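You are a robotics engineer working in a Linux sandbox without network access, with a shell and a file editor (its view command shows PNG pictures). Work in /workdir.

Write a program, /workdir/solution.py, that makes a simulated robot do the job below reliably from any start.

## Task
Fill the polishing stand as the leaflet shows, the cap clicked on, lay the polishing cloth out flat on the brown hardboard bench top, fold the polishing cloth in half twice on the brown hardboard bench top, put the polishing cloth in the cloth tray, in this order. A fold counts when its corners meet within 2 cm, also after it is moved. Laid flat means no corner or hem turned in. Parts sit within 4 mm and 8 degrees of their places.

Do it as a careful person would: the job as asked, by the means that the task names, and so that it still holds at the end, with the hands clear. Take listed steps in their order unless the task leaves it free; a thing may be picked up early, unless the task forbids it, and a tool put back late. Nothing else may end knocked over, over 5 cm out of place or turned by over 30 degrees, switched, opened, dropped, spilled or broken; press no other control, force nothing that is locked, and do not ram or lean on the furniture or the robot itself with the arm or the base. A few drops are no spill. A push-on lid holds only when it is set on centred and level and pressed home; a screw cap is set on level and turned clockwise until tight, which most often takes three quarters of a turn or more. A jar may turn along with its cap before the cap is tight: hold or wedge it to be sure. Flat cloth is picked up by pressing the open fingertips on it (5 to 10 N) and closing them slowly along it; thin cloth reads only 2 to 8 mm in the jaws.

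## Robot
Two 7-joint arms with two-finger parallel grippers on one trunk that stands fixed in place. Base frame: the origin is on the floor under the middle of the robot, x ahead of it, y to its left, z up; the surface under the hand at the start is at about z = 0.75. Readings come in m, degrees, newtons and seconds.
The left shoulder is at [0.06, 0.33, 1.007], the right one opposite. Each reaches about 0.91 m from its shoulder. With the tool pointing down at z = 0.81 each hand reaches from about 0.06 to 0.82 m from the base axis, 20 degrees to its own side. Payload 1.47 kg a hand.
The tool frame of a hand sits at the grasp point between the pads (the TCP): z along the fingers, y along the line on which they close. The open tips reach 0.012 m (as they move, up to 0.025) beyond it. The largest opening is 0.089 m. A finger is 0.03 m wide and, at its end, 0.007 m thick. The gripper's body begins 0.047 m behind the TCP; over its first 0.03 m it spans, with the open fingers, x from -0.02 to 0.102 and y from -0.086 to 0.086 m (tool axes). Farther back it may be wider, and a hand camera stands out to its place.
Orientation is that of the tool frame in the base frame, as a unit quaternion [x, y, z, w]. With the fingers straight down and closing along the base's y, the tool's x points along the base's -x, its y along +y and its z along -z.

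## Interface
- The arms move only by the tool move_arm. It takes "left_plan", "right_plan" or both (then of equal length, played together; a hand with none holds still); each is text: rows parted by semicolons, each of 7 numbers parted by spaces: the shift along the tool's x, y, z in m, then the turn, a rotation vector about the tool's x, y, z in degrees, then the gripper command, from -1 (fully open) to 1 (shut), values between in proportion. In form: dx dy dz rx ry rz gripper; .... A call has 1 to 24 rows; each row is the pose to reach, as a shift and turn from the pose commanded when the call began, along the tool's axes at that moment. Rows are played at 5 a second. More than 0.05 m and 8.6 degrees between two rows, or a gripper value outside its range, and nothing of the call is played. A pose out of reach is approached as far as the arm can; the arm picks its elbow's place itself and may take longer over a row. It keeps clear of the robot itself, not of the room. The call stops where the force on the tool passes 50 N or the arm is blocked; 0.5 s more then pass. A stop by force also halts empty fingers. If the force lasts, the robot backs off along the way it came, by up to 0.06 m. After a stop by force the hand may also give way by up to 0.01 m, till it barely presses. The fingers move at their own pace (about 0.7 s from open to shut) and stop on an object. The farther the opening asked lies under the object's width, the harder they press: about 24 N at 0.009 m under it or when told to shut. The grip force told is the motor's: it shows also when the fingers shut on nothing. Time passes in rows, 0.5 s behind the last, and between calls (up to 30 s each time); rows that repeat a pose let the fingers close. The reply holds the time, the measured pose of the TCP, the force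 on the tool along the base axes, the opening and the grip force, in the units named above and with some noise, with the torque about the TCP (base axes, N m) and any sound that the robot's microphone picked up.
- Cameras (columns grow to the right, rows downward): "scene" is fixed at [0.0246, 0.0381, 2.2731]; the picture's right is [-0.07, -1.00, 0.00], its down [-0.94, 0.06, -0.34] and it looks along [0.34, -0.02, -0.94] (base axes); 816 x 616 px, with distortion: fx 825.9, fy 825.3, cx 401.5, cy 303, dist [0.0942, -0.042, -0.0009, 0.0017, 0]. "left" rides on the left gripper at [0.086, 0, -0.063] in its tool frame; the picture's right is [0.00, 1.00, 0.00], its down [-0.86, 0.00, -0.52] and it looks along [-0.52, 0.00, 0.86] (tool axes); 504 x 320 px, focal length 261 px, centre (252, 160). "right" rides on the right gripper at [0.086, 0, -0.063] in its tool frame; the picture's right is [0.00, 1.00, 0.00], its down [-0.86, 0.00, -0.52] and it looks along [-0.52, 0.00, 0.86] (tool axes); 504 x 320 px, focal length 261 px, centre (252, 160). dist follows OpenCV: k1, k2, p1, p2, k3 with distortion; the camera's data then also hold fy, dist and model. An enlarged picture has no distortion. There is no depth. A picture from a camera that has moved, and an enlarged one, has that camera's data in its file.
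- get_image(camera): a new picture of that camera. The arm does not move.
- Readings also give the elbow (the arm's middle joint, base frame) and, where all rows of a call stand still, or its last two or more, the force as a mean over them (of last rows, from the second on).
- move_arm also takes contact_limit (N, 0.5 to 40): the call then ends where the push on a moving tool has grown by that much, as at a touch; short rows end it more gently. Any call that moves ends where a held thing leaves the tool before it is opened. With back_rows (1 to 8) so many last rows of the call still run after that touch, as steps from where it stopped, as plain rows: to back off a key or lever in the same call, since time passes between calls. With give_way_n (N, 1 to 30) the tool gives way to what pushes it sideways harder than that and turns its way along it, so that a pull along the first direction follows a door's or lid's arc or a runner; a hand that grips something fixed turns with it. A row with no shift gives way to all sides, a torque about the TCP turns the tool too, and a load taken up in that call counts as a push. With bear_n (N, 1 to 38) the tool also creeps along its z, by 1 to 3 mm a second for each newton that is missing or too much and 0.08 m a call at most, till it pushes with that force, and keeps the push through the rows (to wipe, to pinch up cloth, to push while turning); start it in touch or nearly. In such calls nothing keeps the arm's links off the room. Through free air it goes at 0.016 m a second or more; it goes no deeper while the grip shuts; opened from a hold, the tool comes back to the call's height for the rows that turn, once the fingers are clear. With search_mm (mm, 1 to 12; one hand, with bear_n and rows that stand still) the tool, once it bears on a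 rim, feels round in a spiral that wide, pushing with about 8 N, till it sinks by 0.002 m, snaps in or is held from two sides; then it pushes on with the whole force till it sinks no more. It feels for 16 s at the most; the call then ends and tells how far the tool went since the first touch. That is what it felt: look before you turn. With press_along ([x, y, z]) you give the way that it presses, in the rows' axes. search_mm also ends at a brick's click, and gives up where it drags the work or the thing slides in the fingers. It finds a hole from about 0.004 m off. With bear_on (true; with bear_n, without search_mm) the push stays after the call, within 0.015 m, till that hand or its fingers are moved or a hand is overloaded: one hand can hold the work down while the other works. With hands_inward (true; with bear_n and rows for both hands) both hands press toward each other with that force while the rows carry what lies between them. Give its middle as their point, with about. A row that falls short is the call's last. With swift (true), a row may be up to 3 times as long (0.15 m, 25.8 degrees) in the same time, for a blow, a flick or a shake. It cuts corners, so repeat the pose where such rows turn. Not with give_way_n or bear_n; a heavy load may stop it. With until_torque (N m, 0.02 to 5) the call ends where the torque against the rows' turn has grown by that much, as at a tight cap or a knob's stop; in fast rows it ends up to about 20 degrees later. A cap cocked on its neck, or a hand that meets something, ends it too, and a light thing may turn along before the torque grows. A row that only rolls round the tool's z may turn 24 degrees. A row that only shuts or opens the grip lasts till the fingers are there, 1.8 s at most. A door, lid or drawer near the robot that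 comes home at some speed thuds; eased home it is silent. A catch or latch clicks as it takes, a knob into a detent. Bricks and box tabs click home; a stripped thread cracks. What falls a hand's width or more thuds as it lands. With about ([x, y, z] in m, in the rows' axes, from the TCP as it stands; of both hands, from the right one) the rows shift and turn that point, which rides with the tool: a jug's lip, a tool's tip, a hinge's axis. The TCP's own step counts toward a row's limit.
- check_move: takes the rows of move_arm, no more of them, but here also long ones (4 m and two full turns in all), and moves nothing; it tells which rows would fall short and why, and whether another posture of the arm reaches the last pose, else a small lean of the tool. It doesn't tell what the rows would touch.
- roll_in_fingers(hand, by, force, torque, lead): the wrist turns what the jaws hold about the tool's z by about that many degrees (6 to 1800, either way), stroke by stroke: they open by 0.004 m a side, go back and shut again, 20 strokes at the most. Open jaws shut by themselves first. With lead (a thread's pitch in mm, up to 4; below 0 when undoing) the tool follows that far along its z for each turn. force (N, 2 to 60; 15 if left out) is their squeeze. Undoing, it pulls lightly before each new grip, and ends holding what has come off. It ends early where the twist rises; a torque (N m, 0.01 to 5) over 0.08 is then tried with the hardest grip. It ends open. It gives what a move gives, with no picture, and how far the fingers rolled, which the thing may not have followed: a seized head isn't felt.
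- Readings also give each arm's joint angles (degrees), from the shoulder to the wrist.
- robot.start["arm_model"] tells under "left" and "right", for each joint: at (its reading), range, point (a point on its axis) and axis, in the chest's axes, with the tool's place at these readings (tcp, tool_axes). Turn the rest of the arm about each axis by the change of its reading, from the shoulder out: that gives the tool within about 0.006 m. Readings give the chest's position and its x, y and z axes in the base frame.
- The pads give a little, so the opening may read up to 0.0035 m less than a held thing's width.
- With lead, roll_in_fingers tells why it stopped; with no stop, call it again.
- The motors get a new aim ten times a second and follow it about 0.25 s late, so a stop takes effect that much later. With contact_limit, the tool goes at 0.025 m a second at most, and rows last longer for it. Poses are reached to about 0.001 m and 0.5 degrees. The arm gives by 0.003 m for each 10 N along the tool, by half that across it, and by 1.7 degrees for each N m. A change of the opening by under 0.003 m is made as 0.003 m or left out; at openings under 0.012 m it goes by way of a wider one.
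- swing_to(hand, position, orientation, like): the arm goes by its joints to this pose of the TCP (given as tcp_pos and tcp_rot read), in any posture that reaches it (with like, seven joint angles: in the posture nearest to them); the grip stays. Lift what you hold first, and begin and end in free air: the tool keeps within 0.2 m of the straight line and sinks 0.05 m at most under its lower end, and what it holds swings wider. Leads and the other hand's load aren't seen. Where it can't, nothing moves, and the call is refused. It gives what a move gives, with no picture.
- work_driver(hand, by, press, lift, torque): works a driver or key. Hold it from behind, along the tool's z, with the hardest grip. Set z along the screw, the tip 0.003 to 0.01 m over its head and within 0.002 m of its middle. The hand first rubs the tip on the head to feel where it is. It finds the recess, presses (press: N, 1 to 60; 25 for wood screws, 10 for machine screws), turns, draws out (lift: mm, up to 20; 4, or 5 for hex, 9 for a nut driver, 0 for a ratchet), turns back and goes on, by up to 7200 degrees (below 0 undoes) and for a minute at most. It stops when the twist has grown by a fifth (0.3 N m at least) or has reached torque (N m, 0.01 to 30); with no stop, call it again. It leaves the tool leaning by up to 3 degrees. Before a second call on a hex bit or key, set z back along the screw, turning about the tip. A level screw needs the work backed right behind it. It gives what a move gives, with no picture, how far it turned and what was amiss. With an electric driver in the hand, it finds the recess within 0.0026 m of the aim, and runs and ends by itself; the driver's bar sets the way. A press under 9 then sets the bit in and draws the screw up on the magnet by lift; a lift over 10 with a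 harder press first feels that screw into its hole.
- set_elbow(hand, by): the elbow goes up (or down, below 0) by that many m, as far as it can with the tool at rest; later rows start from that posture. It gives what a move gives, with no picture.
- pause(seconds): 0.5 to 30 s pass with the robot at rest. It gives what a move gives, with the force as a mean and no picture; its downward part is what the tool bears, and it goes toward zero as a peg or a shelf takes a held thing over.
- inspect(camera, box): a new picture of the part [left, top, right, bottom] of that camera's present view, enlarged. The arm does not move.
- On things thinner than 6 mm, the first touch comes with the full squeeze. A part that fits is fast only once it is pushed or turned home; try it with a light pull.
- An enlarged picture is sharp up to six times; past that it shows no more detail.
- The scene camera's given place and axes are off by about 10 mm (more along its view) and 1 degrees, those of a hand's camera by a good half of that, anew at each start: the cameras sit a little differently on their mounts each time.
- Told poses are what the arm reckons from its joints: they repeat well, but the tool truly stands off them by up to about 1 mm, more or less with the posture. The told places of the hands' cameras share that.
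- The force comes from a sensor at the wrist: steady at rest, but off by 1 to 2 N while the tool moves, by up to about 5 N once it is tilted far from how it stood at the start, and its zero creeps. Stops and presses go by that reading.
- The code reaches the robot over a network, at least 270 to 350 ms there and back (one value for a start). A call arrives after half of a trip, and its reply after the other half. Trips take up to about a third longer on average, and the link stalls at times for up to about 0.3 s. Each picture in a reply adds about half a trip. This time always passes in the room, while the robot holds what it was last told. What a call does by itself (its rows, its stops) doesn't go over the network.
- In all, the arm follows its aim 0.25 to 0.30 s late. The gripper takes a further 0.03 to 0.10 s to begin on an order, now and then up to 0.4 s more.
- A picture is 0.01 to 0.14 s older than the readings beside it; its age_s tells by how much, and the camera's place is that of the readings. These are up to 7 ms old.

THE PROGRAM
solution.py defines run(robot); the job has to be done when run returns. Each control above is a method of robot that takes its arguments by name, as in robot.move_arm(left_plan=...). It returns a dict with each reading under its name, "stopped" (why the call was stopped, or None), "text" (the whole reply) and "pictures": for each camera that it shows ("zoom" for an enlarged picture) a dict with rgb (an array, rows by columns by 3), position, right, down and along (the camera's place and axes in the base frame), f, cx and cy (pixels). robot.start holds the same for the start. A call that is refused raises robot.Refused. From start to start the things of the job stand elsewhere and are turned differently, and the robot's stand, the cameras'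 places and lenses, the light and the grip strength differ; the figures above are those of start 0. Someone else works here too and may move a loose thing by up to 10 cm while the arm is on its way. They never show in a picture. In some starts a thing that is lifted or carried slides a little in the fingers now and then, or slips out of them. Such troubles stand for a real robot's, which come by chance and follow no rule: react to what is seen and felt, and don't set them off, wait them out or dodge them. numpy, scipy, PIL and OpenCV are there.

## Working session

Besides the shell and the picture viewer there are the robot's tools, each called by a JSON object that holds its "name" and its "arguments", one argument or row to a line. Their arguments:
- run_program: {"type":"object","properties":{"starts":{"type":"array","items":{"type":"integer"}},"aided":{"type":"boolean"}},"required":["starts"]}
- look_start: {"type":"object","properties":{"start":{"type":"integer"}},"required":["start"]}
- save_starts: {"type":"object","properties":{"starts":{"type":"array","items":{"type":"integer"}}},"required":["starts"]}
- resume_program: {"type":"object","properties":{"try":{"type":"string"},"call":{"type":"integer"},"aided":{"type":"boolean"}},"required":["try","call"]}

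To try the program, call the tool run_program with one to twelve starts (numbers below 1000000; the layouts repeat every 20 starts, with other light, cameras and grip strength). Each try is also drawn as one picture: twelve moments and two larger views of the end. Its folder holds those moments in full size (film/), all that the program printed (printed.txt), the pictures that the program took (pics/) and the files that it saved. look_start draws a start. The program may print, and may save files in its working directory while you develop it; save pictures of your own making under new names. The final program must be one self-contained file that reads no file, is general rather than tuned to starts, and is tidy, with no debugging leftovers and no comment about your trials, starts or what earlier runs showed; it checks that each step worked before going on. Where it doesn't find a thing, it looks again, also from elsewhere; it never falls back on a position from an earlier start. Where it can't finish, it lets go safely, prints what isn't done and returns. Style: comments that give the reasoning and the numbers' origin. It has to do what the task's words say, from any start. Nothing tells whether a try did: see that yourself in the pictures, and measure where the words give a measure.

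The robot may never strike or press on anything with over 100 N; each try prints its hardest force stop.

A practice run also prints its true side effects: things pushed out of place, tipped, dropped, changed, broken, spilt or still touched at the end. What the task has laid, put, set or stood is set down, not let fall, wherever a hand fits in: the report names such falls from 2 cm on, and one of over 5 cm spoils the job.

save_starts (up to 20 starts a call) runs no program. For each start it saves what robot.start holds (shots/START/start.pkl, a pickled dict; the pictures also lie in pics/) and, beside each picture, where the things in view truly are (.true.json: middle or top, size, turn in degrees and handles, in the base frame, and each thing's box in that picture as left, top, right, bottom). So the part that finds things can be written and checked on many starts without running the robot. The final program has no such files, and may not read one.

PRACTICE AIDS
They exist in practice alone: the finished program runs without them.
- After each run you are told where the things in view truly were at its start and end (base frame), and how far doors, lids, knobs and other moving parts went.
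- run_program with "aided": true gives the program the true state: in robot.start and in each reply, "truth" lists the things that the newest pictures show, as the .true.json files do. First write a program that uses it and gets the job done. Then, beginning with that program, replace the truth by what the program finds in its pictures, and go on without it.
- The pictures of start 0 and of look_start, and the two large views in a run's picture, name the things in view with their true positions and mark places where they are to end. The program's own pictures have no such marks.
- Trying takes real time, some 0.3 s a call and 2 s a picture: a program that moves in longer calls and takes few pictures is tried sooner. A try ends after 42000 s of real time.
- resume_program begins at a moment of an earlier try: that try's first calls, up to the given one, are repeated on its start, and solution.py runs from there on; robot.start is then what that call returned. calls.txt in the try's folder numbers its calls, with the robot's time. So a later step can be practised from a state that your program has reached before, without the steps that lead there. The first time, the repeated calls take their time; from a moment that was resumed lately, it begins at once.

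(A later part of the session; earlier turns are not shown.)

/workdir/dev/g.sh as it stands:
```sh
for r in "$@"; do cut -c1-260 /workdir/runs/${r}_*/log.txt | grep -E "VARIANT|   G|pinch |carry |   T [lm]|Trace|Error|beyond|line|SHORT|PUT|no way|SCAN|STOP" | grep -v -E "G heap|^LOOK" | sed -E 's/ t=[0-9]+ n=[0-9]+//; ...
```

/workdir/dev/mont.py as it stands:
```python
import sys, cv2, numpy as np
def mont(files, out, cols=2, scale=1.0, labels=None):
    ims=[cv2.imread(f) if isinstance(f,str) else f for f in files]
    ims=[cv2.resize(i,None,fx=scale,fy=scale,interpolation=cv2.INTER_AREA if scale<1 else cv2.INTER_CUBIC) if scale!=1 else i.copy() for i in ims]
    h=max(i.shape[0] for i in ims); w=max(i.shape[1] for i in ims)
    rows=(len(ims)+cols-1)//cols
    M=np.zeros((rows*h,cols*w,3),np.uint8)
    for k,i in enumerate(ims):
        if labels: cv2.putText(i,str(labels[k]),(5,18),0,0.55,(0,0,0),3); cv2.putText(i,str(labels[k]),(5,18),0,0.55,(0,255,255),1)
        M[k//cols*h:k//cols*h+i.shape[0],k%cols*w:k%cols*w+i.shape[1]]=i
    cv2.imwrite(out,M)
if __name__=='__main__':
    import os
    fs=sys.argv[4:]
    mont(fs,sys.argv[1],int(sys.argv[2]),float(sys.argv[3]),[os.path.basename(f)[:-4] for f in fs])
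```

{"name": "resume_program", "arguments": {
  "try": "093_start110",
  "call": 293,
  "aided": true
}}

```text
start 110: the program ran to its end; ended at 705 s after 26 calls; force stops 0; side effects: none; picture: runs/094_start110/film.png
truly, at the start (base frame, m): compound bar middle [0.548, 0.548, 0.78], turned -116.0 degrees; compound bar middle [0.422, 0.277, 0.78], turned -166.0 degrees; compound bar middle [0.479, 0.435, 0.78], turned 55.0 degrees; compound bar middle [0.529, 0.225, 0.78], turned -168.0 degrees; felt wheel middle [0.456, 0.081, 0.76], turned 175.0 degrees; felt wheel middle [0.431, 0.192, 0.76], turned -12.0 degrees; felt wheel middle [0.398, 0.381, 0.76], turned 90.0 degrees; felt wheel middle [0.486, 0.367, 0.76], turned -25.0 degrees; alloy polish middle [0.533, 0.119, 0.795], turned 154.0 degrees; polish cap middle [0.496, 0.584, 0.758], turned -37.0 degrees; polishing cloth middle [0.531, -0.022, 0.768], its own corners [[0.604, 0.062, 0.751], [0.607, -0.072, 0.751], [0.571, -0.126, 0.751], [0.371, -0.007, 0.751]], 36% lying open; brown hardboard bench top top [0.7, 0.01, 0.75], turned -90.0 degrees; polish tray top [0.639, -0.374, 0.754], turned -101.0 degrees; polishing stand middle [0.635, 0.345, 0.769], turned -90.0 degrees; leaflet middle [0.851, 0.321, 0.883], turned -88.0 degrees; cloth tray middle [0.639, -0.374, 0.765], turned -101.0 degrees
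truly, at the end (base frame, m): compound bar middle [0.667, 0.436, 0.788], turned 180.0 degrees; compound bar middle [0.667, 0.393, 0.788], turned -90.0 degrees; compound bar middle [0.667, 0.352, 0.788], turned 90.0 degrees; compound bar middle [0.666, 0.31, 0.788], turned 90.0 degrees; felt wheel middle [0.599, 0.319, 0.768], turned -127.0 degrees; felt wheel middle [0.6, 0.428, 0.768], turned 0.0 degrees; felt wheel middle [0.6, 0.374, 0.768], turned 87.0 degrees; felt wheel middle [0.599, 0.266, 0.768], turned -120.0 degrees; alloy polish middle [0.662, 0.261, 0.803], turned -119.0 degrees; polish cap middle [0.662, 0.261, 0.844], turned -79.0 degrees; polishing cloth middle [0.545, -0.099, 0.755], its own corners [[0.468, -0.178, 0.751], [0.474, -0.157, 0.752], [0.478, -0.166, 0.751], [0.467, -0.171, 0.755]], 27% lying open; brown hardboard bench top top [0.7, 0.01, 0.75], turned -90.0 degrees; polish tray top [0.639, -0.374, 0.754], turned -101.0 degrees; polishing stand middle [0.634, 0.347, 0.769], turned -91.0 degrees; cloth tray middle [0.639, -0.374, 0.765], turned -101.0 degrees
```

{"name": "resume_program", "arguments": {
  "try": "093_start110",
  "call": 293,
  "aided": true
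}}

```text
start 110: the program ran to its end; ended at 706 s after 27 calls; force stops 0; side effects: none; picture: runs/095_start110/film.png
truly, at the start (base frame, m): compound bar middle [0.548, 0.548, 0.78], turned -116.0 degrees; compound bar middle [0.422, 0.277, 0.78], turned -166.0 degrees; compound bar middle [0.479, 0.435, 0.78], turned 55.0 degrees; compound bar middle [0.529, 0.225, 0.78], turned -168.0 degrees; felt wheel middle [0.456, 0.081, 0.76], turned 175.0 degrees; felt wheel middle [0.431, 0.192, 0.76], turned -12.0 degrees; felt wheel middle [0.398, 0.381, 0.76], turned 90.0 degrees; felt wheel middle [0.486, 0.367, 0.76], turned -25.0 degrees; alloy polish middle [0.533, 0.119, 0.795], turned 154.0 degrees; polish cap middle [0.496, 0.584, 0.758], turned -37.0 degrees; polishing cloth middle [0.531, -0.022, 0.768], its own corners [[0.604, 0.062, 0.751], [0.607, -0.072, 0.751], [0.571, -0.126, 0.751], [0.371, -0.007, 0.751]], 36% lying open; brown hardboard bench top top [0.7, 0.01, 0.75], turned -90.0 degrees; polish tray top [0.639, -0.374, 0.754], turned -101.0 degrees; polishing stand middle [0.635, 0.345, 0.769], turned -90.0 degrees; leaflet middle [0.851, 0.321, 0.883], turned -88.0 degrees; cloth tray middle [0.639, -0.374, 0.765], turned -101.0 degrees
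truly, at the end (base frame, m): compound bar middle [0.667, 0.436, 0.788], turned 180.0 degrees; compound bar middle [0.667, 0.393, 0.788], turned -90.0 degrees; compound bar middle [0.667, 0.352, 0.788], turned 90.0 degrees; compound bar middle [0.666, 0.31, 0.788], turned 90.0 degrees; felt wheel middle [0.599, 0.319, 0.768], turned -127.0 degrees; felt wheel middle [0.6, 0.428, 0.768], turned 0.0 degrees; felt wheel middle [0.6, 0.374, 0.768], turned 87.0 degrees; felt wheel middle [0.599, 0.266, 0.768], turned -120.0 degrees; alloy polish middle [0.662, 0.261, 0.803], turned -119.0 degrees; polish cap middle [0.662, 0.261, 0.844], turned -79.0 degrees; polishing cloth middle [0.538, -0.092, 0.756], its own corners [[0.48, -0.184, 0.751], [0.467, -0.167, 0.756], [0.471, -0.175, 0.751], [0.484, -0.144, 0.778]], 27% lying open; brown hardboard bench top top [0.7, 0.01, 0.75], turned -90.0 degrees; polish tray top [0.639, -0.374, 0.754], turned -101.0 degrees; polishing stand middle [0.634, 0.347, 0.769], turned -91.0 degrees; cloth tray middle [0.639, -0.374, 0.765], turned -101.0 degrees
```

{"name": "resume_program", "arguments": {
  "try": "093_start110",
  "call": 293,
  "aided": true
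}}

```text
start 110: the program ran to its end; ended at 704 s after 26 calls; force stops 0; side effects: none; picture: runs/096_start110/film.png
truly, at the start (base frame, m): compound bar middle [0.548, 0.548, 0.78], turned -116.0 degrees; compound bar middle [0.422, 0.277, 0.78], turned -166.0 degrees; compound bar middle [0.479, 0.435, 0.78], turned 55.0 degrees; compound bar middle [0.529, 0.225, 0.78], turned -168.0 degrees; felt wheel middle [0.456, 0.081, 0.76], turned 175.0 degrees; felt wheel middle [0.431, 0.192, 0.76], turned -12.0 degrees; felt wheel middle [0.398, 0.381, 0.76], turned 90.0 degrees; felt wheel middle [0.486, 0.367, 0.76], turned -25.0 degrees; alloy polish middle [0.533, 0.119, 0.795], turned 154.0 degrees; polish cap middle [0.496, 0.584, 0.758], turned -37.0 degrees; polishing cloth middle [0.531, -0.022, 0.768], its own corners [[0.604, 0.062, 0.751], [0.607, -0.072, 0.751], [0.571, -0.126, 0.751], [0.371, -0.007, 0.751]], 36% lying open; brown hardboard bench top top [0.7, 0.01, 0.75], turned -90.0 degrees; polish tray top [0.639, -0.374, 0.754], turned -101.0 degrees; polishing stand middle [0.635, 0.345, 0.769], turned -90.0 degrees; leaflet middle [0.851, 0.321, 0.883], turned -88.0 degrees; cloth tray middle [0.639, -0.374, 0.765], turned -101.0 degrees
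truly, at the end (base frame, m): compound bar middle [0.667, 0.436, 0.788], turned 180.0 degrees; compound bar middle [0.667, 0.393, 0.788], turned -90.0 degrees; compound bar middle [0.667, 0.352, 0.788], turned 90.0 degrees; compound bar middle [0.666, 0.31, 0.788], turned 90.0 degrees; felt wheel middle [0.599, 0.319, 0.768], turned -127.0 degrees; felt wheel middle [0.6, 0.428, 0.768], turned 0.0 degrees; felt wheel middle [0.6, 0.374, 0.768], turned 87.0 degrees; felt wheel middle [0.599, 0.266, 0.768], turned -120.0 degrees; alloy polish middle [0.662, 0.261, 0.803], turned -119.0 degrees; polish cap middle [0.662, 0.261, 0.844], turned -79.0 degrees; polishing cloth middle [0.545, -0.115, 0.756], its own corners [[0.478, -0.209, 0.751], [0.473, -0.177, 0.753], [0.477, -0.185, 0.751], [0.498, -0.191, 0.761]], 27% lying open; brown hardboard bench top top [0.7, 0.01, 0.75], turned -90.0 degrees; polish tray top [0.639, -0.374, 0.754], turned -101.0 degrees; polishing stand middle [0.634, 0.347, 0.769], turned -91.0 degrees; cloth tray middle [0.639, -0.374, 0.765], turned -101.0 degrees
```

{"name": "resume_program", "arguments": {
  "try": "093_start110",
  "call": 293,
  "aided": true
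}}

```text
start 110: the program ran to its end; ended at 696 s after 24 calls; force stops 0; side effects: none; picture: runs/097_start110/film.png
truly, at the start (base frame, m): compound bar middle [0.548, 0.548, 0.78], turned -116.0 degrees; compound bar middle [0.422, 0.277, 0.78], turned -166.0 degrees; compound bar middle [0.479, 0.435, 0.78], turned 55.0 degrees; compound bar middle [0.529, 0.225, 0.78], turned -168.0 degrees; felt wheel middle [0.456, 0.081, 0.76], turned 175.0 degrees; felt wheel middle [0.431, 0.192, 0.76], turned -12.0 degrees; felt wheel middle [0.398, 0.381, 0.76], turned 90.0 degrees; felt wheel middle [0.486, 0.367, 0.76], turned -25.0 degrees; alloy polish middle [0.533, 0.119, 0.795], turned 154.0 degrees; polish cap middle [0.496, 0.584, 0.758], turned -37.0 degrees; polishing cloth middle [0.531, -0.022, 0.768], its own corners [[0.604, 0.062, 0.751], [0.607, -0.072, 0.751], [0.571, -0.126, 0.751], [0.371, -0.007, 0.751]], 36% lying open; brown hardboard bench top top [0.7, 0.01, 0.75], turned -90.0 degrees; polish tray top [0.639, -0.374, 0.754], turned -101.0 degrees; polishing stand middle [0.635, 0.345, 0.769], turned -90.0 degrees; leaflet middle [0.851, 0.321, 0.883], turned -88.0 degrees; cloth tray middle [0.639, -0.374, 0.765], turned -101.0 degrees
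truly, at the end (base frame, m): compound bar middle [0.667, 0.436, 0.788], turned 180.0 degrees; compound bar middle [0.667, 0.393, 0.788], turned -90.0 degrees; compound bar middle [0.667, 0.352, 0.788], turned 90.0 degrees; compound bar middle [0.666, 0.31, 0.788], turned 90.0 degrees; felt wheel middle [0.599, 0.319, 0.768], turned -127.0 degrees; felt wheel middle [0.6, 0.428, 0.768], turned 0.0 degrees; felt wheel middle [0.6, 0.374, 0.768], turned 87.0 degrees; felt wheel middle [0.599, 0.266, 0.768], turned -120.0 degrees; alloy polish middle [0.662, 0.261, 0.803], turned -119.0 degrees; polish cap middle [0.662, 0.261, 0.844], turned -79.0 degrees; polishing cloth middle [0.544, 0.078, 0.754], its own corners [[0.472, 0.154, 0.753], [0.474, 0.158, 0.753], [0.474, 0.15, 0.767], [0.477, 0.148, 0.751]], 27% lying open; brown hardboard bench top top [0.7, 0.01, 0.75], turned -90.0 degrees; polish tray top [0.639, -0.374, 0.754], turned -101.0 degrees; polishing stand middle [0.634, 0.347, 0.769], turned -91.0 degrees; cloth tray middle [0.639, -0.374, 0.765], turned -101.0 degrees
```

{"name": "resume_program", "arguments": {
  "try": "093_start110",
  "call": 293,
  "aided": true
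}}

```text
start 110: the program ran to its end; ended at 702 s after 24 calls; force stops 0; side effects: none; picture: runs/098_start110/film.png
truly, at the start (base frame, m): compound bar middle [0.548, 0.548, 0.78], turned -116.0 degrees; compound bar middle [0.422, 0.277, 0.78], turned -166.0 degrees; compound bar middle [0.479, 0.435, 0.78], turned 55.0 degrees; compound bar middle [0.529, 0.225, 0.78], turned -168.0 degrees; felt wheel middle [0.456, 0.081, 0.76], turned 175.0 degrees; felt wheel middle [0.431, 0.192, 0.76], turned -12.0 degrees; felt wheel middle [0.398, 0.381, 0.76], turned 90.0 degrees; felt wheel middle [0.486, 0.367, 0.76], turned -25.0 degrees; alloy polish middle [0.533, 0.119, 0.795], turned 154.0 degrees; polish cap middle [0.496, 0.584, 0.758], turned -37.0 degrees; polishing cloth middle [0.531, -0.022, 0.768], its own corners [[0.604, 0.062, 0.751], [0.607, -0.072, 0.751], [0.571, -0.126, 0.751], [0.371, -0.007, 0.751]], 36% lying open; brown hardboard bench top top [0.7, 0.01, 0.75], turned -90.0 degrees; polish tray top [0.639, -0.374, 0.754], turned -101.0 degrees; polishing stand middle [0.635, 0.345, 0.769], turned -90.0 degrees; leaflet middle [0.851, 0.321, 0.883], turned -88.0 degrees; cloth tray middle [0.639, -0.374, 0.765], turned -101.0 degrees
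truly, at the end (base frame, m): compound bar middle [0.667, 0.436, 0.788], turned 180.0 degrees; compound bar middle [0.667, 0.393, 0.788], turned -90.0 degrees; compound bar middle [0.667, 0.352, 0.788], turned 90.0 degrees; compound bar middle [0.666, 0.31, 0.788], turned 90.0 degrees; felt wheel middle [0.599, 0.319, 0.768], turned -127.0 degrees; felt wheel middle [0.6, 0.428, 0.768], turned 0.0 degrees; felt wheel middle [0.6, 0.374, 0.768], turned 87.0 degrees; felt wheel middle [0.599, 0.266, 0.768], turned -120.0 degrees; alloy polish middle [0.662, 0.261, 0.803], turned -119.0 degrees; polish cap middle [0.662, 0.261, 0.844], turned -79.0 degrees; polishing cloth middle [0.544, -0.102, 0.755], its own corners [[0.484, -0.192, 0.751], [0.476, -0.175, 0.752], [0.479, -0.183, 0.751], [0.489, -0.179, 0.762]], 27% lying open; brown hardboard bench top top [0.7, 0.01, 0.75], turned -90.0 degrees; polish tray top [0.639, -0.374, 0.754], turned -101.0 degrees; polishing stand middle [0.634, 0.347, 0.769], turned -91.0 degrees; cloth tray middle [0.639, -0.374, 0.765], turned -101.0 degrees
```

```bash
cd /workdir && sh dev/g.sh 094 095 096 097 098 | cut -c1-300; python3 dev/mont.py /tmp/m.png 3 0.7 $(for r in 094 095 096 097 098; do ls runs/${r}_*/z_01* runs/${r}_*/z_02* runs/${r}_*/z_03*; done)
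```

```text
ops=['x'],stages=(10,50,0),past=6
  SCAN L-2/-0.7 w9.3 L-1 F9 w51.2 L10 F9 w6.4 L8 F10 | pinch w6.4 d[5,-1,-7,-7] z[29,1] | mid w5.1 d[134,127,-7,-7] z[124,102] | last w5.8 d[253,236,-5,-5] z[29,25]
   G carry xy [ 7. 10. 12. 16. 16. 22.] [[-4,-10,1],[2,11,2],[6,2,1],[-5,-3,5]] box [168. 164.]
ops=['x'],stages=(10,50,0),past=6,aside=25
  SCAN L-2/-0.8 w9.9 L-2 F10 w50.9 L6 F10 w6.1 L4 F9 | pinch w6.1 d[23,25,-11,-11] z[32,14] | mid w5.8 d[153,146,-7,-8] z[135,121] | last w6.4 d[266,263,0,0] z[40,25]
   G carry xy [ 9. 13. 21. 29. 34. 40.] [[4,-16,1],[-9,1,6],[-5,-7,1],[8,24,28]] box [162. 166.]
ops=['x'],stages=(25,50,0),past=6,aside=12
  SCAN L-4/-0.7 w25.3 L9 F9 w51.2 L10 F11 w10.2 L6 F9 | pinch w10.2 d[32,13,-6,-6] z[49,19] | mid w3.8 d[150,141,-6,-6] z[146,119] | last w3.8 d[266,260,8,8] z[49,22]
   G carry xy [ 9. 22. 24. 27. 29. 32.] [[-4,-18,1],[-9,14,3],[-5,6,1],[17,-1,11]] box [165. 170.]
ops=['x'],stages=(10,50,0),past=6,sense=1,aside=12
  SCAN L-0/-0.6 w10.2 L-7 F8 w50.6 L13 F9 w9.0 L8 F8 | pinch w9.0 d[10,19,-6,-6] z[22,2] | mid w9.0 d[133,145,-1,-1] z[127,107] | last w9.0 d[252,260,5,5] z[32,15]
   G carry xy [ 4.  4.  4.  8.  8. 10.] [[-2,2,3],[0,6,3],[0,-3,17],[3,-5,1]] box [164. 166.]
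ops=['x'],stages=(4,50,0),past=6,aside=12,lever=-8
  SCAN L-14/0.0 w5.8 L7 F9 w51.5 L16 F11 w6.4 L8 F9 | pinch w6.4 d[25,21,-8,-8] z[38,23] | mid w6.4 d[159,152,-4,-4] z[139,126] | last w6.4 d[271,265,5,4] z[45,34]
   G carry xy [ 9. 10. 11. 14. 14. 19.] [[2,-10,1],[-6,7,2],[-3,-1,1],[7,3,12]] box [162. 161.]
```

View /tmp/m.png

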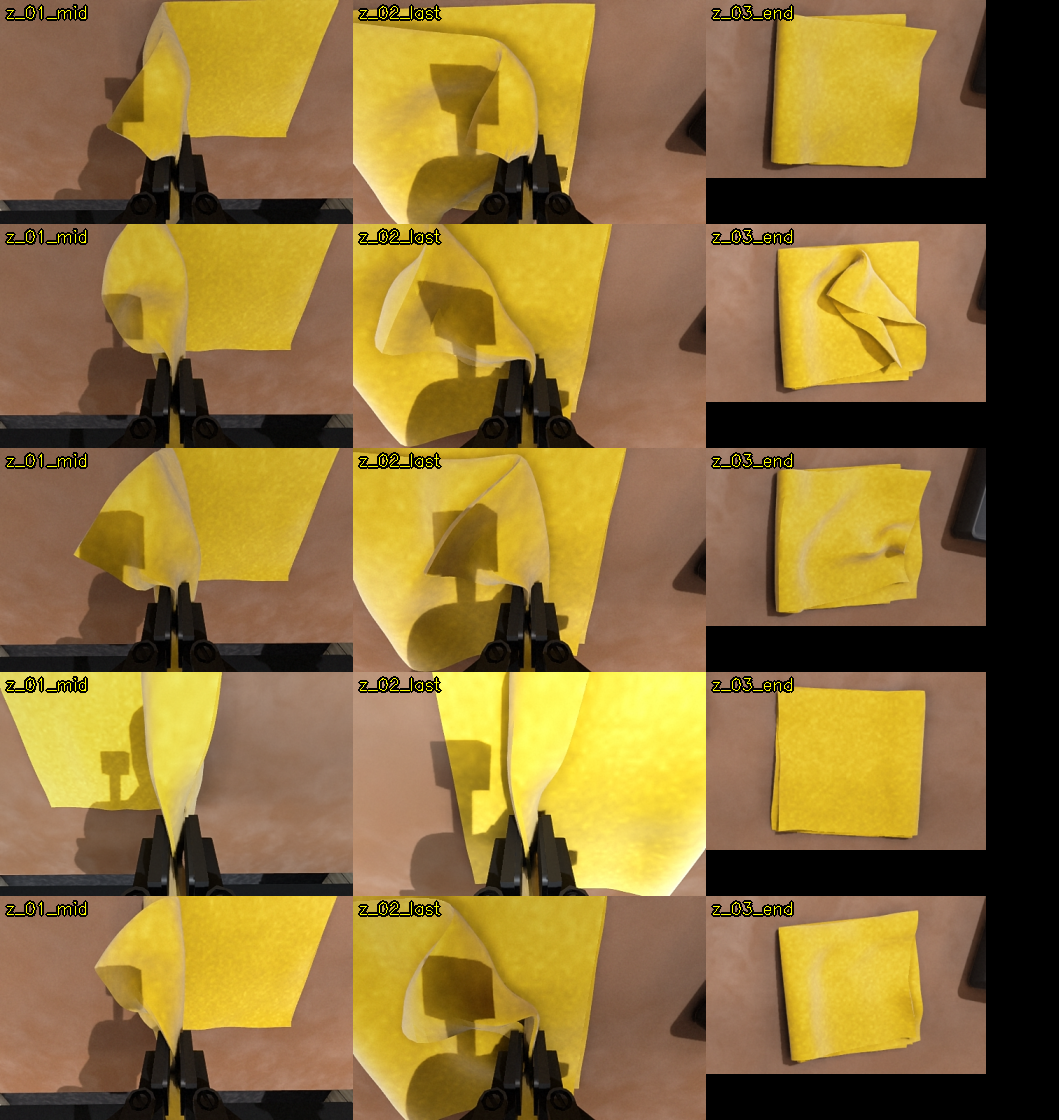

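```bash
cd /workdir && ls -d runs/061* | head -20; for d in runs/061*; do echo == $d; grep -E "GAPS|  fold|pinch l|carry" $d/log.txt | awk '/GAPS fold/ || /  fold/ {print}' | cut -c1-130 | head -12; done 2>/dev/null | head -120; cat dev/src_bak_2100/74_fold.py | head -150
```

```text
runs/061_start100
runs/061_start101
runs/061_start103
runs/061_start104
runs/061_start105
runs/061_start106
runs/061_start107
runs/061_start108
runs/061_start109
runs/061_start110
runs/061_start111
runs/061_start112
== runs/061_start100
  fold sense 1 angle -1 [-91.2283  88.7717] [0. 0.] [0.4117 0.1455] [ 0.4055 -0.1467] ends [0.6567 0.146 ] [ 0.6628 -0.1463]
  GAPS fold half True quarter False [  2.   9. 305. 306. 307. 308.]
  fold sense 1 angle -1 [ 89.0604 -90.9396] [0. 0.] [0.3639 0.0387] [ 0.3626 -0.094 ] ends [0.6171 0.0382] [ 0.6176 -0.0946]
  GAPS fold half True quarter False [  2.   4. 287. 288. 289. 290.]
  fold sense 1 angle -7 [ 83.5173 -96.4827] [0. 0.] [0.3899 0.0355] [ 0.3744 -0.0962] ends [0.6212 0.0326] [ 0.6311 -0.0996]
  GAPS fold half False quarter True [ 2. 13. 15. 16. 29. 31.]
== runs/061_start101
  fold sense 1 angle 0 [-89.8177  90.1823] [0. 0.] [0.3756 0.1703] [ 0.3766 -0.124 ] ends [0.6293 0.1695] [ 0.6269 -0.1248]
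  GAPS fold half True quarter False [  9.  16. 293. 298. 298. 303.]
  fold sense 1 angle 0 [ 89.4479 -90.5521] [0. 0.] [0.3307 0.0561] [ 0.3315 -0.0764] ends [0.5796 0.062 ] [ 0.5843 -0.0704]
  GAPS fold half False quarter True [10. 11. 14. 16. 20. 22.]
== runs/061_start103
  fold sense 1 angle 5 [-84.5156  95.4844] [-18.   0.] [0.272  0.2773] [ 0.299  -0.0132] ends [0.5225 0.3009] [0.5503 0.0105]
  GAPS fold half True quarter False [ 10.  17. 297. 303. 308. 313.]
== runs/061_start104
  fold sense 1 angle -1 [-91.4557  88.5443] [0. 0.] [0.4309 0.2158] [ 0.4242 -0.0787] ends [0.6804 0.2121] [ 0.6778 -0.0826]
  GAPS fold half True quarter False [  5.   9. 306. 309. 310. 313.]
  fold sense 1 angle -2 [ 91.0585 -88.9415] [0. 0.] [0.3843 0.1026] [ 0.3805 -0.032 ] ends [0.6351 0.1045] [ 0.6411 -0.0301]
  GAPS fold half False quarter True [ 4.  7. 13. 16. 17. 19.]
== runs/061_start105
  fold sense 1 angle -1 [-90.9043  89.0957] [0. 0.] [0.3628 0.1838] [ 0.3594 -0.1125] ends [0.6115 0.1823] [ 0.6109 -0.114 ]
  GAPS fold half True quarter False [  9.  13. 305. 310. 310. 315.]
  fold sense 1 angle -5 [ 87.1784 -92.8216] [0. 0.] [0.328  0.0764] [ 0.3164 -0.0527] ends [0.5727 0.0783] [ 0.5851 -0.0507]
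  GAPS fold half False quarter True [ 9. 18. 19. 20. 26. 30.]
== runs/061_start106
  fold sense 1 angle 0 [-89.0018  90.9982] [0. 0.] [0.3832 0.3747] [0.3856 0.0828] ends [0.6319 0.3791] [0.64   0.0873]
  GAPS fold half True quarter False [ 10.  19. 304. 306. 309. 311.]
  fold sense 1 angle -3 [ 87.7395 -92.2605] [0. 0.] [0.3733 0.2582] [0.3669 0.1323] ends [0.6208 0.2611] [0.629  0.1352]
  GAPS fold half False quarter False [ 23.  34.  38. 200. 227. 237.]
  fold sense 1 angle 5 [-85.0589  94.9411] [0. 0.] [0.3939 0.3624] [0.4187 0.0672] ends [0.6493 0.3779] [0.6616 0.0819]
  GAPS fold half True quarter False [  4.  19. 300. 302. 305. 307.]
  fold sense 1 angle -6 [ 86.3806 -93.6194] [0. 0.] [0.3817 0.262 ] [0.3678 0.1319] ends [0.624  0.2592] [0.6337 0.1286]
  GAPS fold half False quarter True [ 11.  17.  17. 184. 185. 195.]
== runs/061_start107
  fold sense 1 angle 1 [-89.3  90.7] [0. 0.] [0.3157 0.333 ] [0.3198 0.0372] ends [0.5635 0.3386] [0.5723 0.0429]
  GAPS fold half True quarter False [  8.  43. 271. 276. 311. 316.]
  fold sense 1 angle -1 [-91.1843  88.8157] [0. 0.] [0.319  0.3411] [0.3146 0.0428] ends [0.5703 0.3369] [0.5646 0.0387]
  GAPS fold half True quarter False [ 18.  19. 308. 308. 311. 311.]
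  fold sense 1 angle 5 [-84.2971  95.7029] [0. 0.] [0.2937 0.3152] [0.3207 0.0269] ends [0.5406 0.337 ] [0.5649 0.0485]
  GAPS fold half True quarter False [ 14.  42. 270. 280. 306. 316.]
    folded = folded and folder.again(*folded)
== runs/061_start108
  fold sense 1 angle -0 [-89.7868  90.2132] [0. 0.] [0.3863 0.3811] [0.3843 0.0998] ends [0.6382 0.3795] [0.6372 0.0983]
  GAPS fold half True quarter False [ 14.  34. 278. 291. 298. 311.]
  fold sense 1 angle -1 [ 88.5133 -91.4867] [ 0. -3.] [0.3713 0.2612] [0.3693 0.1393] ends [0.6229 0.2664] [0.6291 0.1446]
  GAPS fold half False quarter False [ 21.  30. 259. 277. 280. 299.]
  fold sense 1 angle -1 [-91.3326  88.6674] [0. 0.] [0.3891 0.369 ] [0.382  0.0823] ends [0.635  0.3688] [0.6406 0.0821]
  GAPS fold half True quarter False [  5.  39. 289. 291. 300. 302.]
  fold sense -1 angle 0 [ 93.4547 -86.5453] [  0. -12.] [0.644 0.253] [0.6449 0.1265] ends [0.3968 0.263 ] [0.3876 0.1369]
  GAPS fold half False quarter False [ 13.  38. 257. 268. 269. 279.]
  fold sense 1 angle -1 [-90.7189  89.2811] [0. 0.] [0.3872 0.3865] [0.3811 0.0974] ends [0.6452 0.3775] [0.6321 0.0886]
  GAPS fold half True quarter False [ 60.  66. 290. 297. 308. 313.]
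== runs/061_start109
  fold sense 1 angle -1 [-90.9946  89.0054] [-3.  0.] [0.3592 0.352 ] [0.3541 0.0622] ends [0.6092 0.3455] [0.5997 0.0558]
  GAPS fold half True quarter False [ 21.  21. 306. 308. 314. 314.]
== runs/061_start110
  fold sense 1 angle -2 [-91.8179  88.1821] [0. 0.] [0.42   0.1349] [ 0.4098 -0.1527] ends [0.6759 0.1185] [ 0.6507 -0.1682]
  GAPS fold half True quarter False [ 20. 116. 300. 300. 308. 311.]
  fold sense 1 angle -11 [  78.659 -101.341] [0. 0.] [0.3985 0.0501] [ 0.374  -0.0746] ends [0.6337 0.0219] [ 0.6264 -0.105 ]
  GAPS fold half False quarter False [ 34. 114. 248. 248. 258. 266.]
  fold sense 1 angle -4 [-93.3959  86.6041] [0. 0.] [0.4135 0.1607] [ 0.3955 -0.1283] ends [0.6647 0.1443] [ 0.6452 -0.1447]
  GAPS fold half True quarter False [ 47.  72. 303. 308. 311. 318.]
  fold sense 1 angle -5 [ 85.0159 -94.9841] [0. 0.] [0.3815 0.0283] [ 0.3701 -0.1026] ends [0.628  0.0218] [ 0.6312 -0.1095]
  GAPS fold half False quarter False [ 65.  80. 255. 261. 295. 305.]
  fold sense 1 angle 1 [-88.6806  91.3194] [0. 0.] [0.4149 0.135 ] [ 0.4193 -0.152 ] ends [0.6677 0.1351] [ 0.6644 -0.152 ]
  GAPS fold half True quarter False [  5.  15. 305. 308. 313. 316.]
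  fold sense 1 angle -4 [ 86.8221 -93.1779] [0. 0.] [0.3817 0.0289] [ 0.3735 -0.1045] ends [0.6314 0.0233] [ 0.6328 -0.1104]
  GAPS fold half False quarter True [12. 33. 34. 39. 43. 47.]
== runs/061_start111
  fold sense 1 angle -1 [-90.9841  89.0159] [0. 0.] [0.4044 0.1629] [ 0.4002 -0.1353] ends [0.6448 0.1663] [ 0.6561 -0.1317]
  GAPS fold half True quarter False [ 71.  76. 307. 311. 315. 320.]
  fold sense 1 angle -5 [ 85.6292 -94.3708] [0. 0.] [0.3772 0.0494] [ 0.3667 -0.0816] ends [0.6249 0.0447] [ 0.6292 -0.0867]
  GAPS fold half True quarter False [ 71.  83. 272. 278. 308. 320.]
  fold sense 1 angle -18 [  74.6257 -105.3743] [0. 0.] [0.4221 0.0388] [ 0.3826 -0.0825] ends [0.6275 0.0212] [ 0.6412 -0.1056]
  GAPS fold half False quarter False [ 70.  74. 268. 274. 298. 308.]
  fold sense 1 angle -10 [ 83.7594 -96.2406] [0. 0.] [0.3999 0.0519] [ 0.3774 -0.076 ] ends [0.623  0.0475] [ 0.6384 -0.0814]
  GAPS fold half False quarter False [ 71.  90. 243. 250. 292. 304.]
  fold sense 1 angle -1 [-90.7735  89.2265] [0. 0.] [0.4033 0.1687] [ 0.4002 -0.1288] ends [0.6547 0.1659] [ 0.651  -0.1316]
  GAPS fold half True quarter False [ 69.  77. 308. 311. 314. 321.]
  fold sense 1 angle -3 [ 87.2356 -92.7644] [0. 0.] [0.3769 0.0491] [ 0.3698 -0.0855] ends [0.6248 0.0455] [ 0.6272 -0.0893]
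  GAPS fold half True quarter False [ 69.  76. 271. 274. 299. 311.]
== runs/061_start112
  fold sense 1 angle -0 [-90.2844  89.7156] [0. 0.] [0.3748 0.2504] [ 0.3748 -0.0391] ends [0.624  0.2499] [ 0.6226 -0.0396]
  GAPS fold half True quarter False [  5.  10. 305. 306. 309. 310.]
  fold sense 1 angle -3 [ 90.5783 -89.4217] [0. 0.] [0.3318 0.1397] [0.3249 0.0047] ends [0.5765 0.1458] [0.5899 0.0113]
  GAPS fold half False quarter True [ 4. 13. 20. 23. 30. 33.]
# ----------------------------------------------------------------------------
# Folding the cloth
# ----------------------------------------------------------------------------

# Shares of the way and heights of the fingertips. They go up and down at 45 degrees, so that the cloth hangs
# straight from them: a lower way drags the other half along, and a higher one rolls the crease too far.
# The last bit draws the upper half taut.
CARRY = [(0.07, 0.028), (0.2, 0.056), (0.5, 0.113), (0.545, 0.113), (0.99, 0.01), (1.02, 0.01)]
PAIR_INSET = 0.016      # of two corners that lie on each other, one may be a few millimetres further in
PAST = {1: 0.0, 2: 0.0}


class Folder:
    """Folds by taking both corners of one side and laying them on the two opposite."""

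    def __init__(self, place):
        self.place, self.hands, self.rig = place, place.hands, place.rig

    def side(self, outline, out, layers):
        """For the side that faces `out`: the places for the left and the right hand on its hem, and the way in."""
        middle, out, _, _ = outline.axes(out)
        left, right = [max(outline.quad, key=lambda xy: (xy - middle) @ (out + hand * left_of(out) * np.sign(out[0])))
                       for hand in (1, -1)]
        along = unit(right - left)
        inward = left_of(along) * np.sign(left_of(along) @ -out)
        return np.array([outline.hem_near(left, along, inward, HEM_INSET if layers == 1 else PAIR_INSET),
                         outline.hem_near(right, -along, inward, HEM_INSET)]), inward

    def plan(self, outline, layers, senses):
        """The grip, the way into the cloth and the stances that carry the hem over; None if there is no room for that."""
        for sense in senses:
            (hems, inward), (goals, back) = self.side(outline, -sense * X, layers), self.side(outline, sense * X, layers)
            # Cloth does not shear: if it lies a little skew, each corner can only go to its mirror image.
            across = unit(unit((goals - hems).sum(axis=0)) + unit(inward - back))
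            ends = hems + np.outer(((goals + hems).mean(axis=0) - 2 * hems) @ across - RIDGE + PAST[layers], across)
            grips = sorted(self.hands.hem_grips(hems, [inward] * 2, layers, len(PITCHES)), key=lambda entry: entry[0])
            for _, grip in grips[:60]:
                held = grip.but(middle=grip.middle + inward * HEM_OPENING / 2)
                last = Stance.on(*ends, grip.yaws, grip.pitches)
                last = last.but(yaws=grip.yaws + last.angle - grip.angle)
                way = [held.toward(last, share).but(height=height) for share, height in CARRY]
                if self.hands.can_take(grip, HEM_OPENING) and self.hands.allows(way + [held.toward(last, 1.2)]):
                    log("  fold sense %d angle %.0f" % (sense, grip.angle), grip.yaws, grip.pitches, *grip.spots, "ends", *ends)  #D
                    return grip, inward, way
        log("  no way to fold")  #D
        return None

    def fold(self, outline, layers, grip, inward, way):
        """One attempt at a fold; False if the hem was not taken."""
        hands, spots = self.hands, self.place.poise(outline, grip, HEM_OPENING)
        # For the second fold the left hand has the two loose corners; the right one's layers are joined.
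        if not spots or hands.take(spots, dict.fromkeys(spots, inward), (0.0, -0.004, 0.004),
                                   (ONE_LAYER if layers == 1 else TWO_LAYERS, ONE_LAYER)):
            hands.withdraw(self.rig.arms, HEM_OPENING)
            return False
        stop = hands.glide(way, 0.02)
        log("   carried", stop, *[arm.width for arm in self.rig.arms])  #D
        hands.leave(inward, 2 * layers)
        return True

    def once(self, outline):
        """Fold the flat cloth; returns its outline and the way that its crease faces, or None if it has to be laid out anew."""
        for _ in range(4):
            plan = self.plan(outline, 1, (1, -1))
            if not plan:
                self.place.swivel(outline, -heading(outline.axes(X)[1]), self.place.site)
            folded = plan and self.fold(outline, 1, *plan)
            outline = self.place.look()
            if folded:
                return (outline, -plan[1]) if outline.is_folded(1) else None
            if not outline.is_flat():
                break
        return None

    def again(self, outline, crease):
        """Turn the once folded cloth so that its hems face left, and fold it again.

        Returns its outline and the way to the corner where the creases meet, or None like `once`.
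        """
        # The hands are then so close that their cameras face outward, and the left one must miss the leaflet.
        spot = np.maximum(self.place.site - [0.04, 0.03], [self.place.edge + 0.035 + SIDE / 2, -np.inf])
        for _ in range(4):
            outline, crease = self.place.align(outline, crease, -Y, spot)
            if not outline.is_folded(1):
                break
            plan = self.plan(outline, 2, (1, -1))
            folded = plan and self.fold(outline, 2, *plan)
            outline = self.place.look()
            if folded:
                return (outline, unit(crease - plan[1])) if outline.is_folded(2) else None
        return None
```

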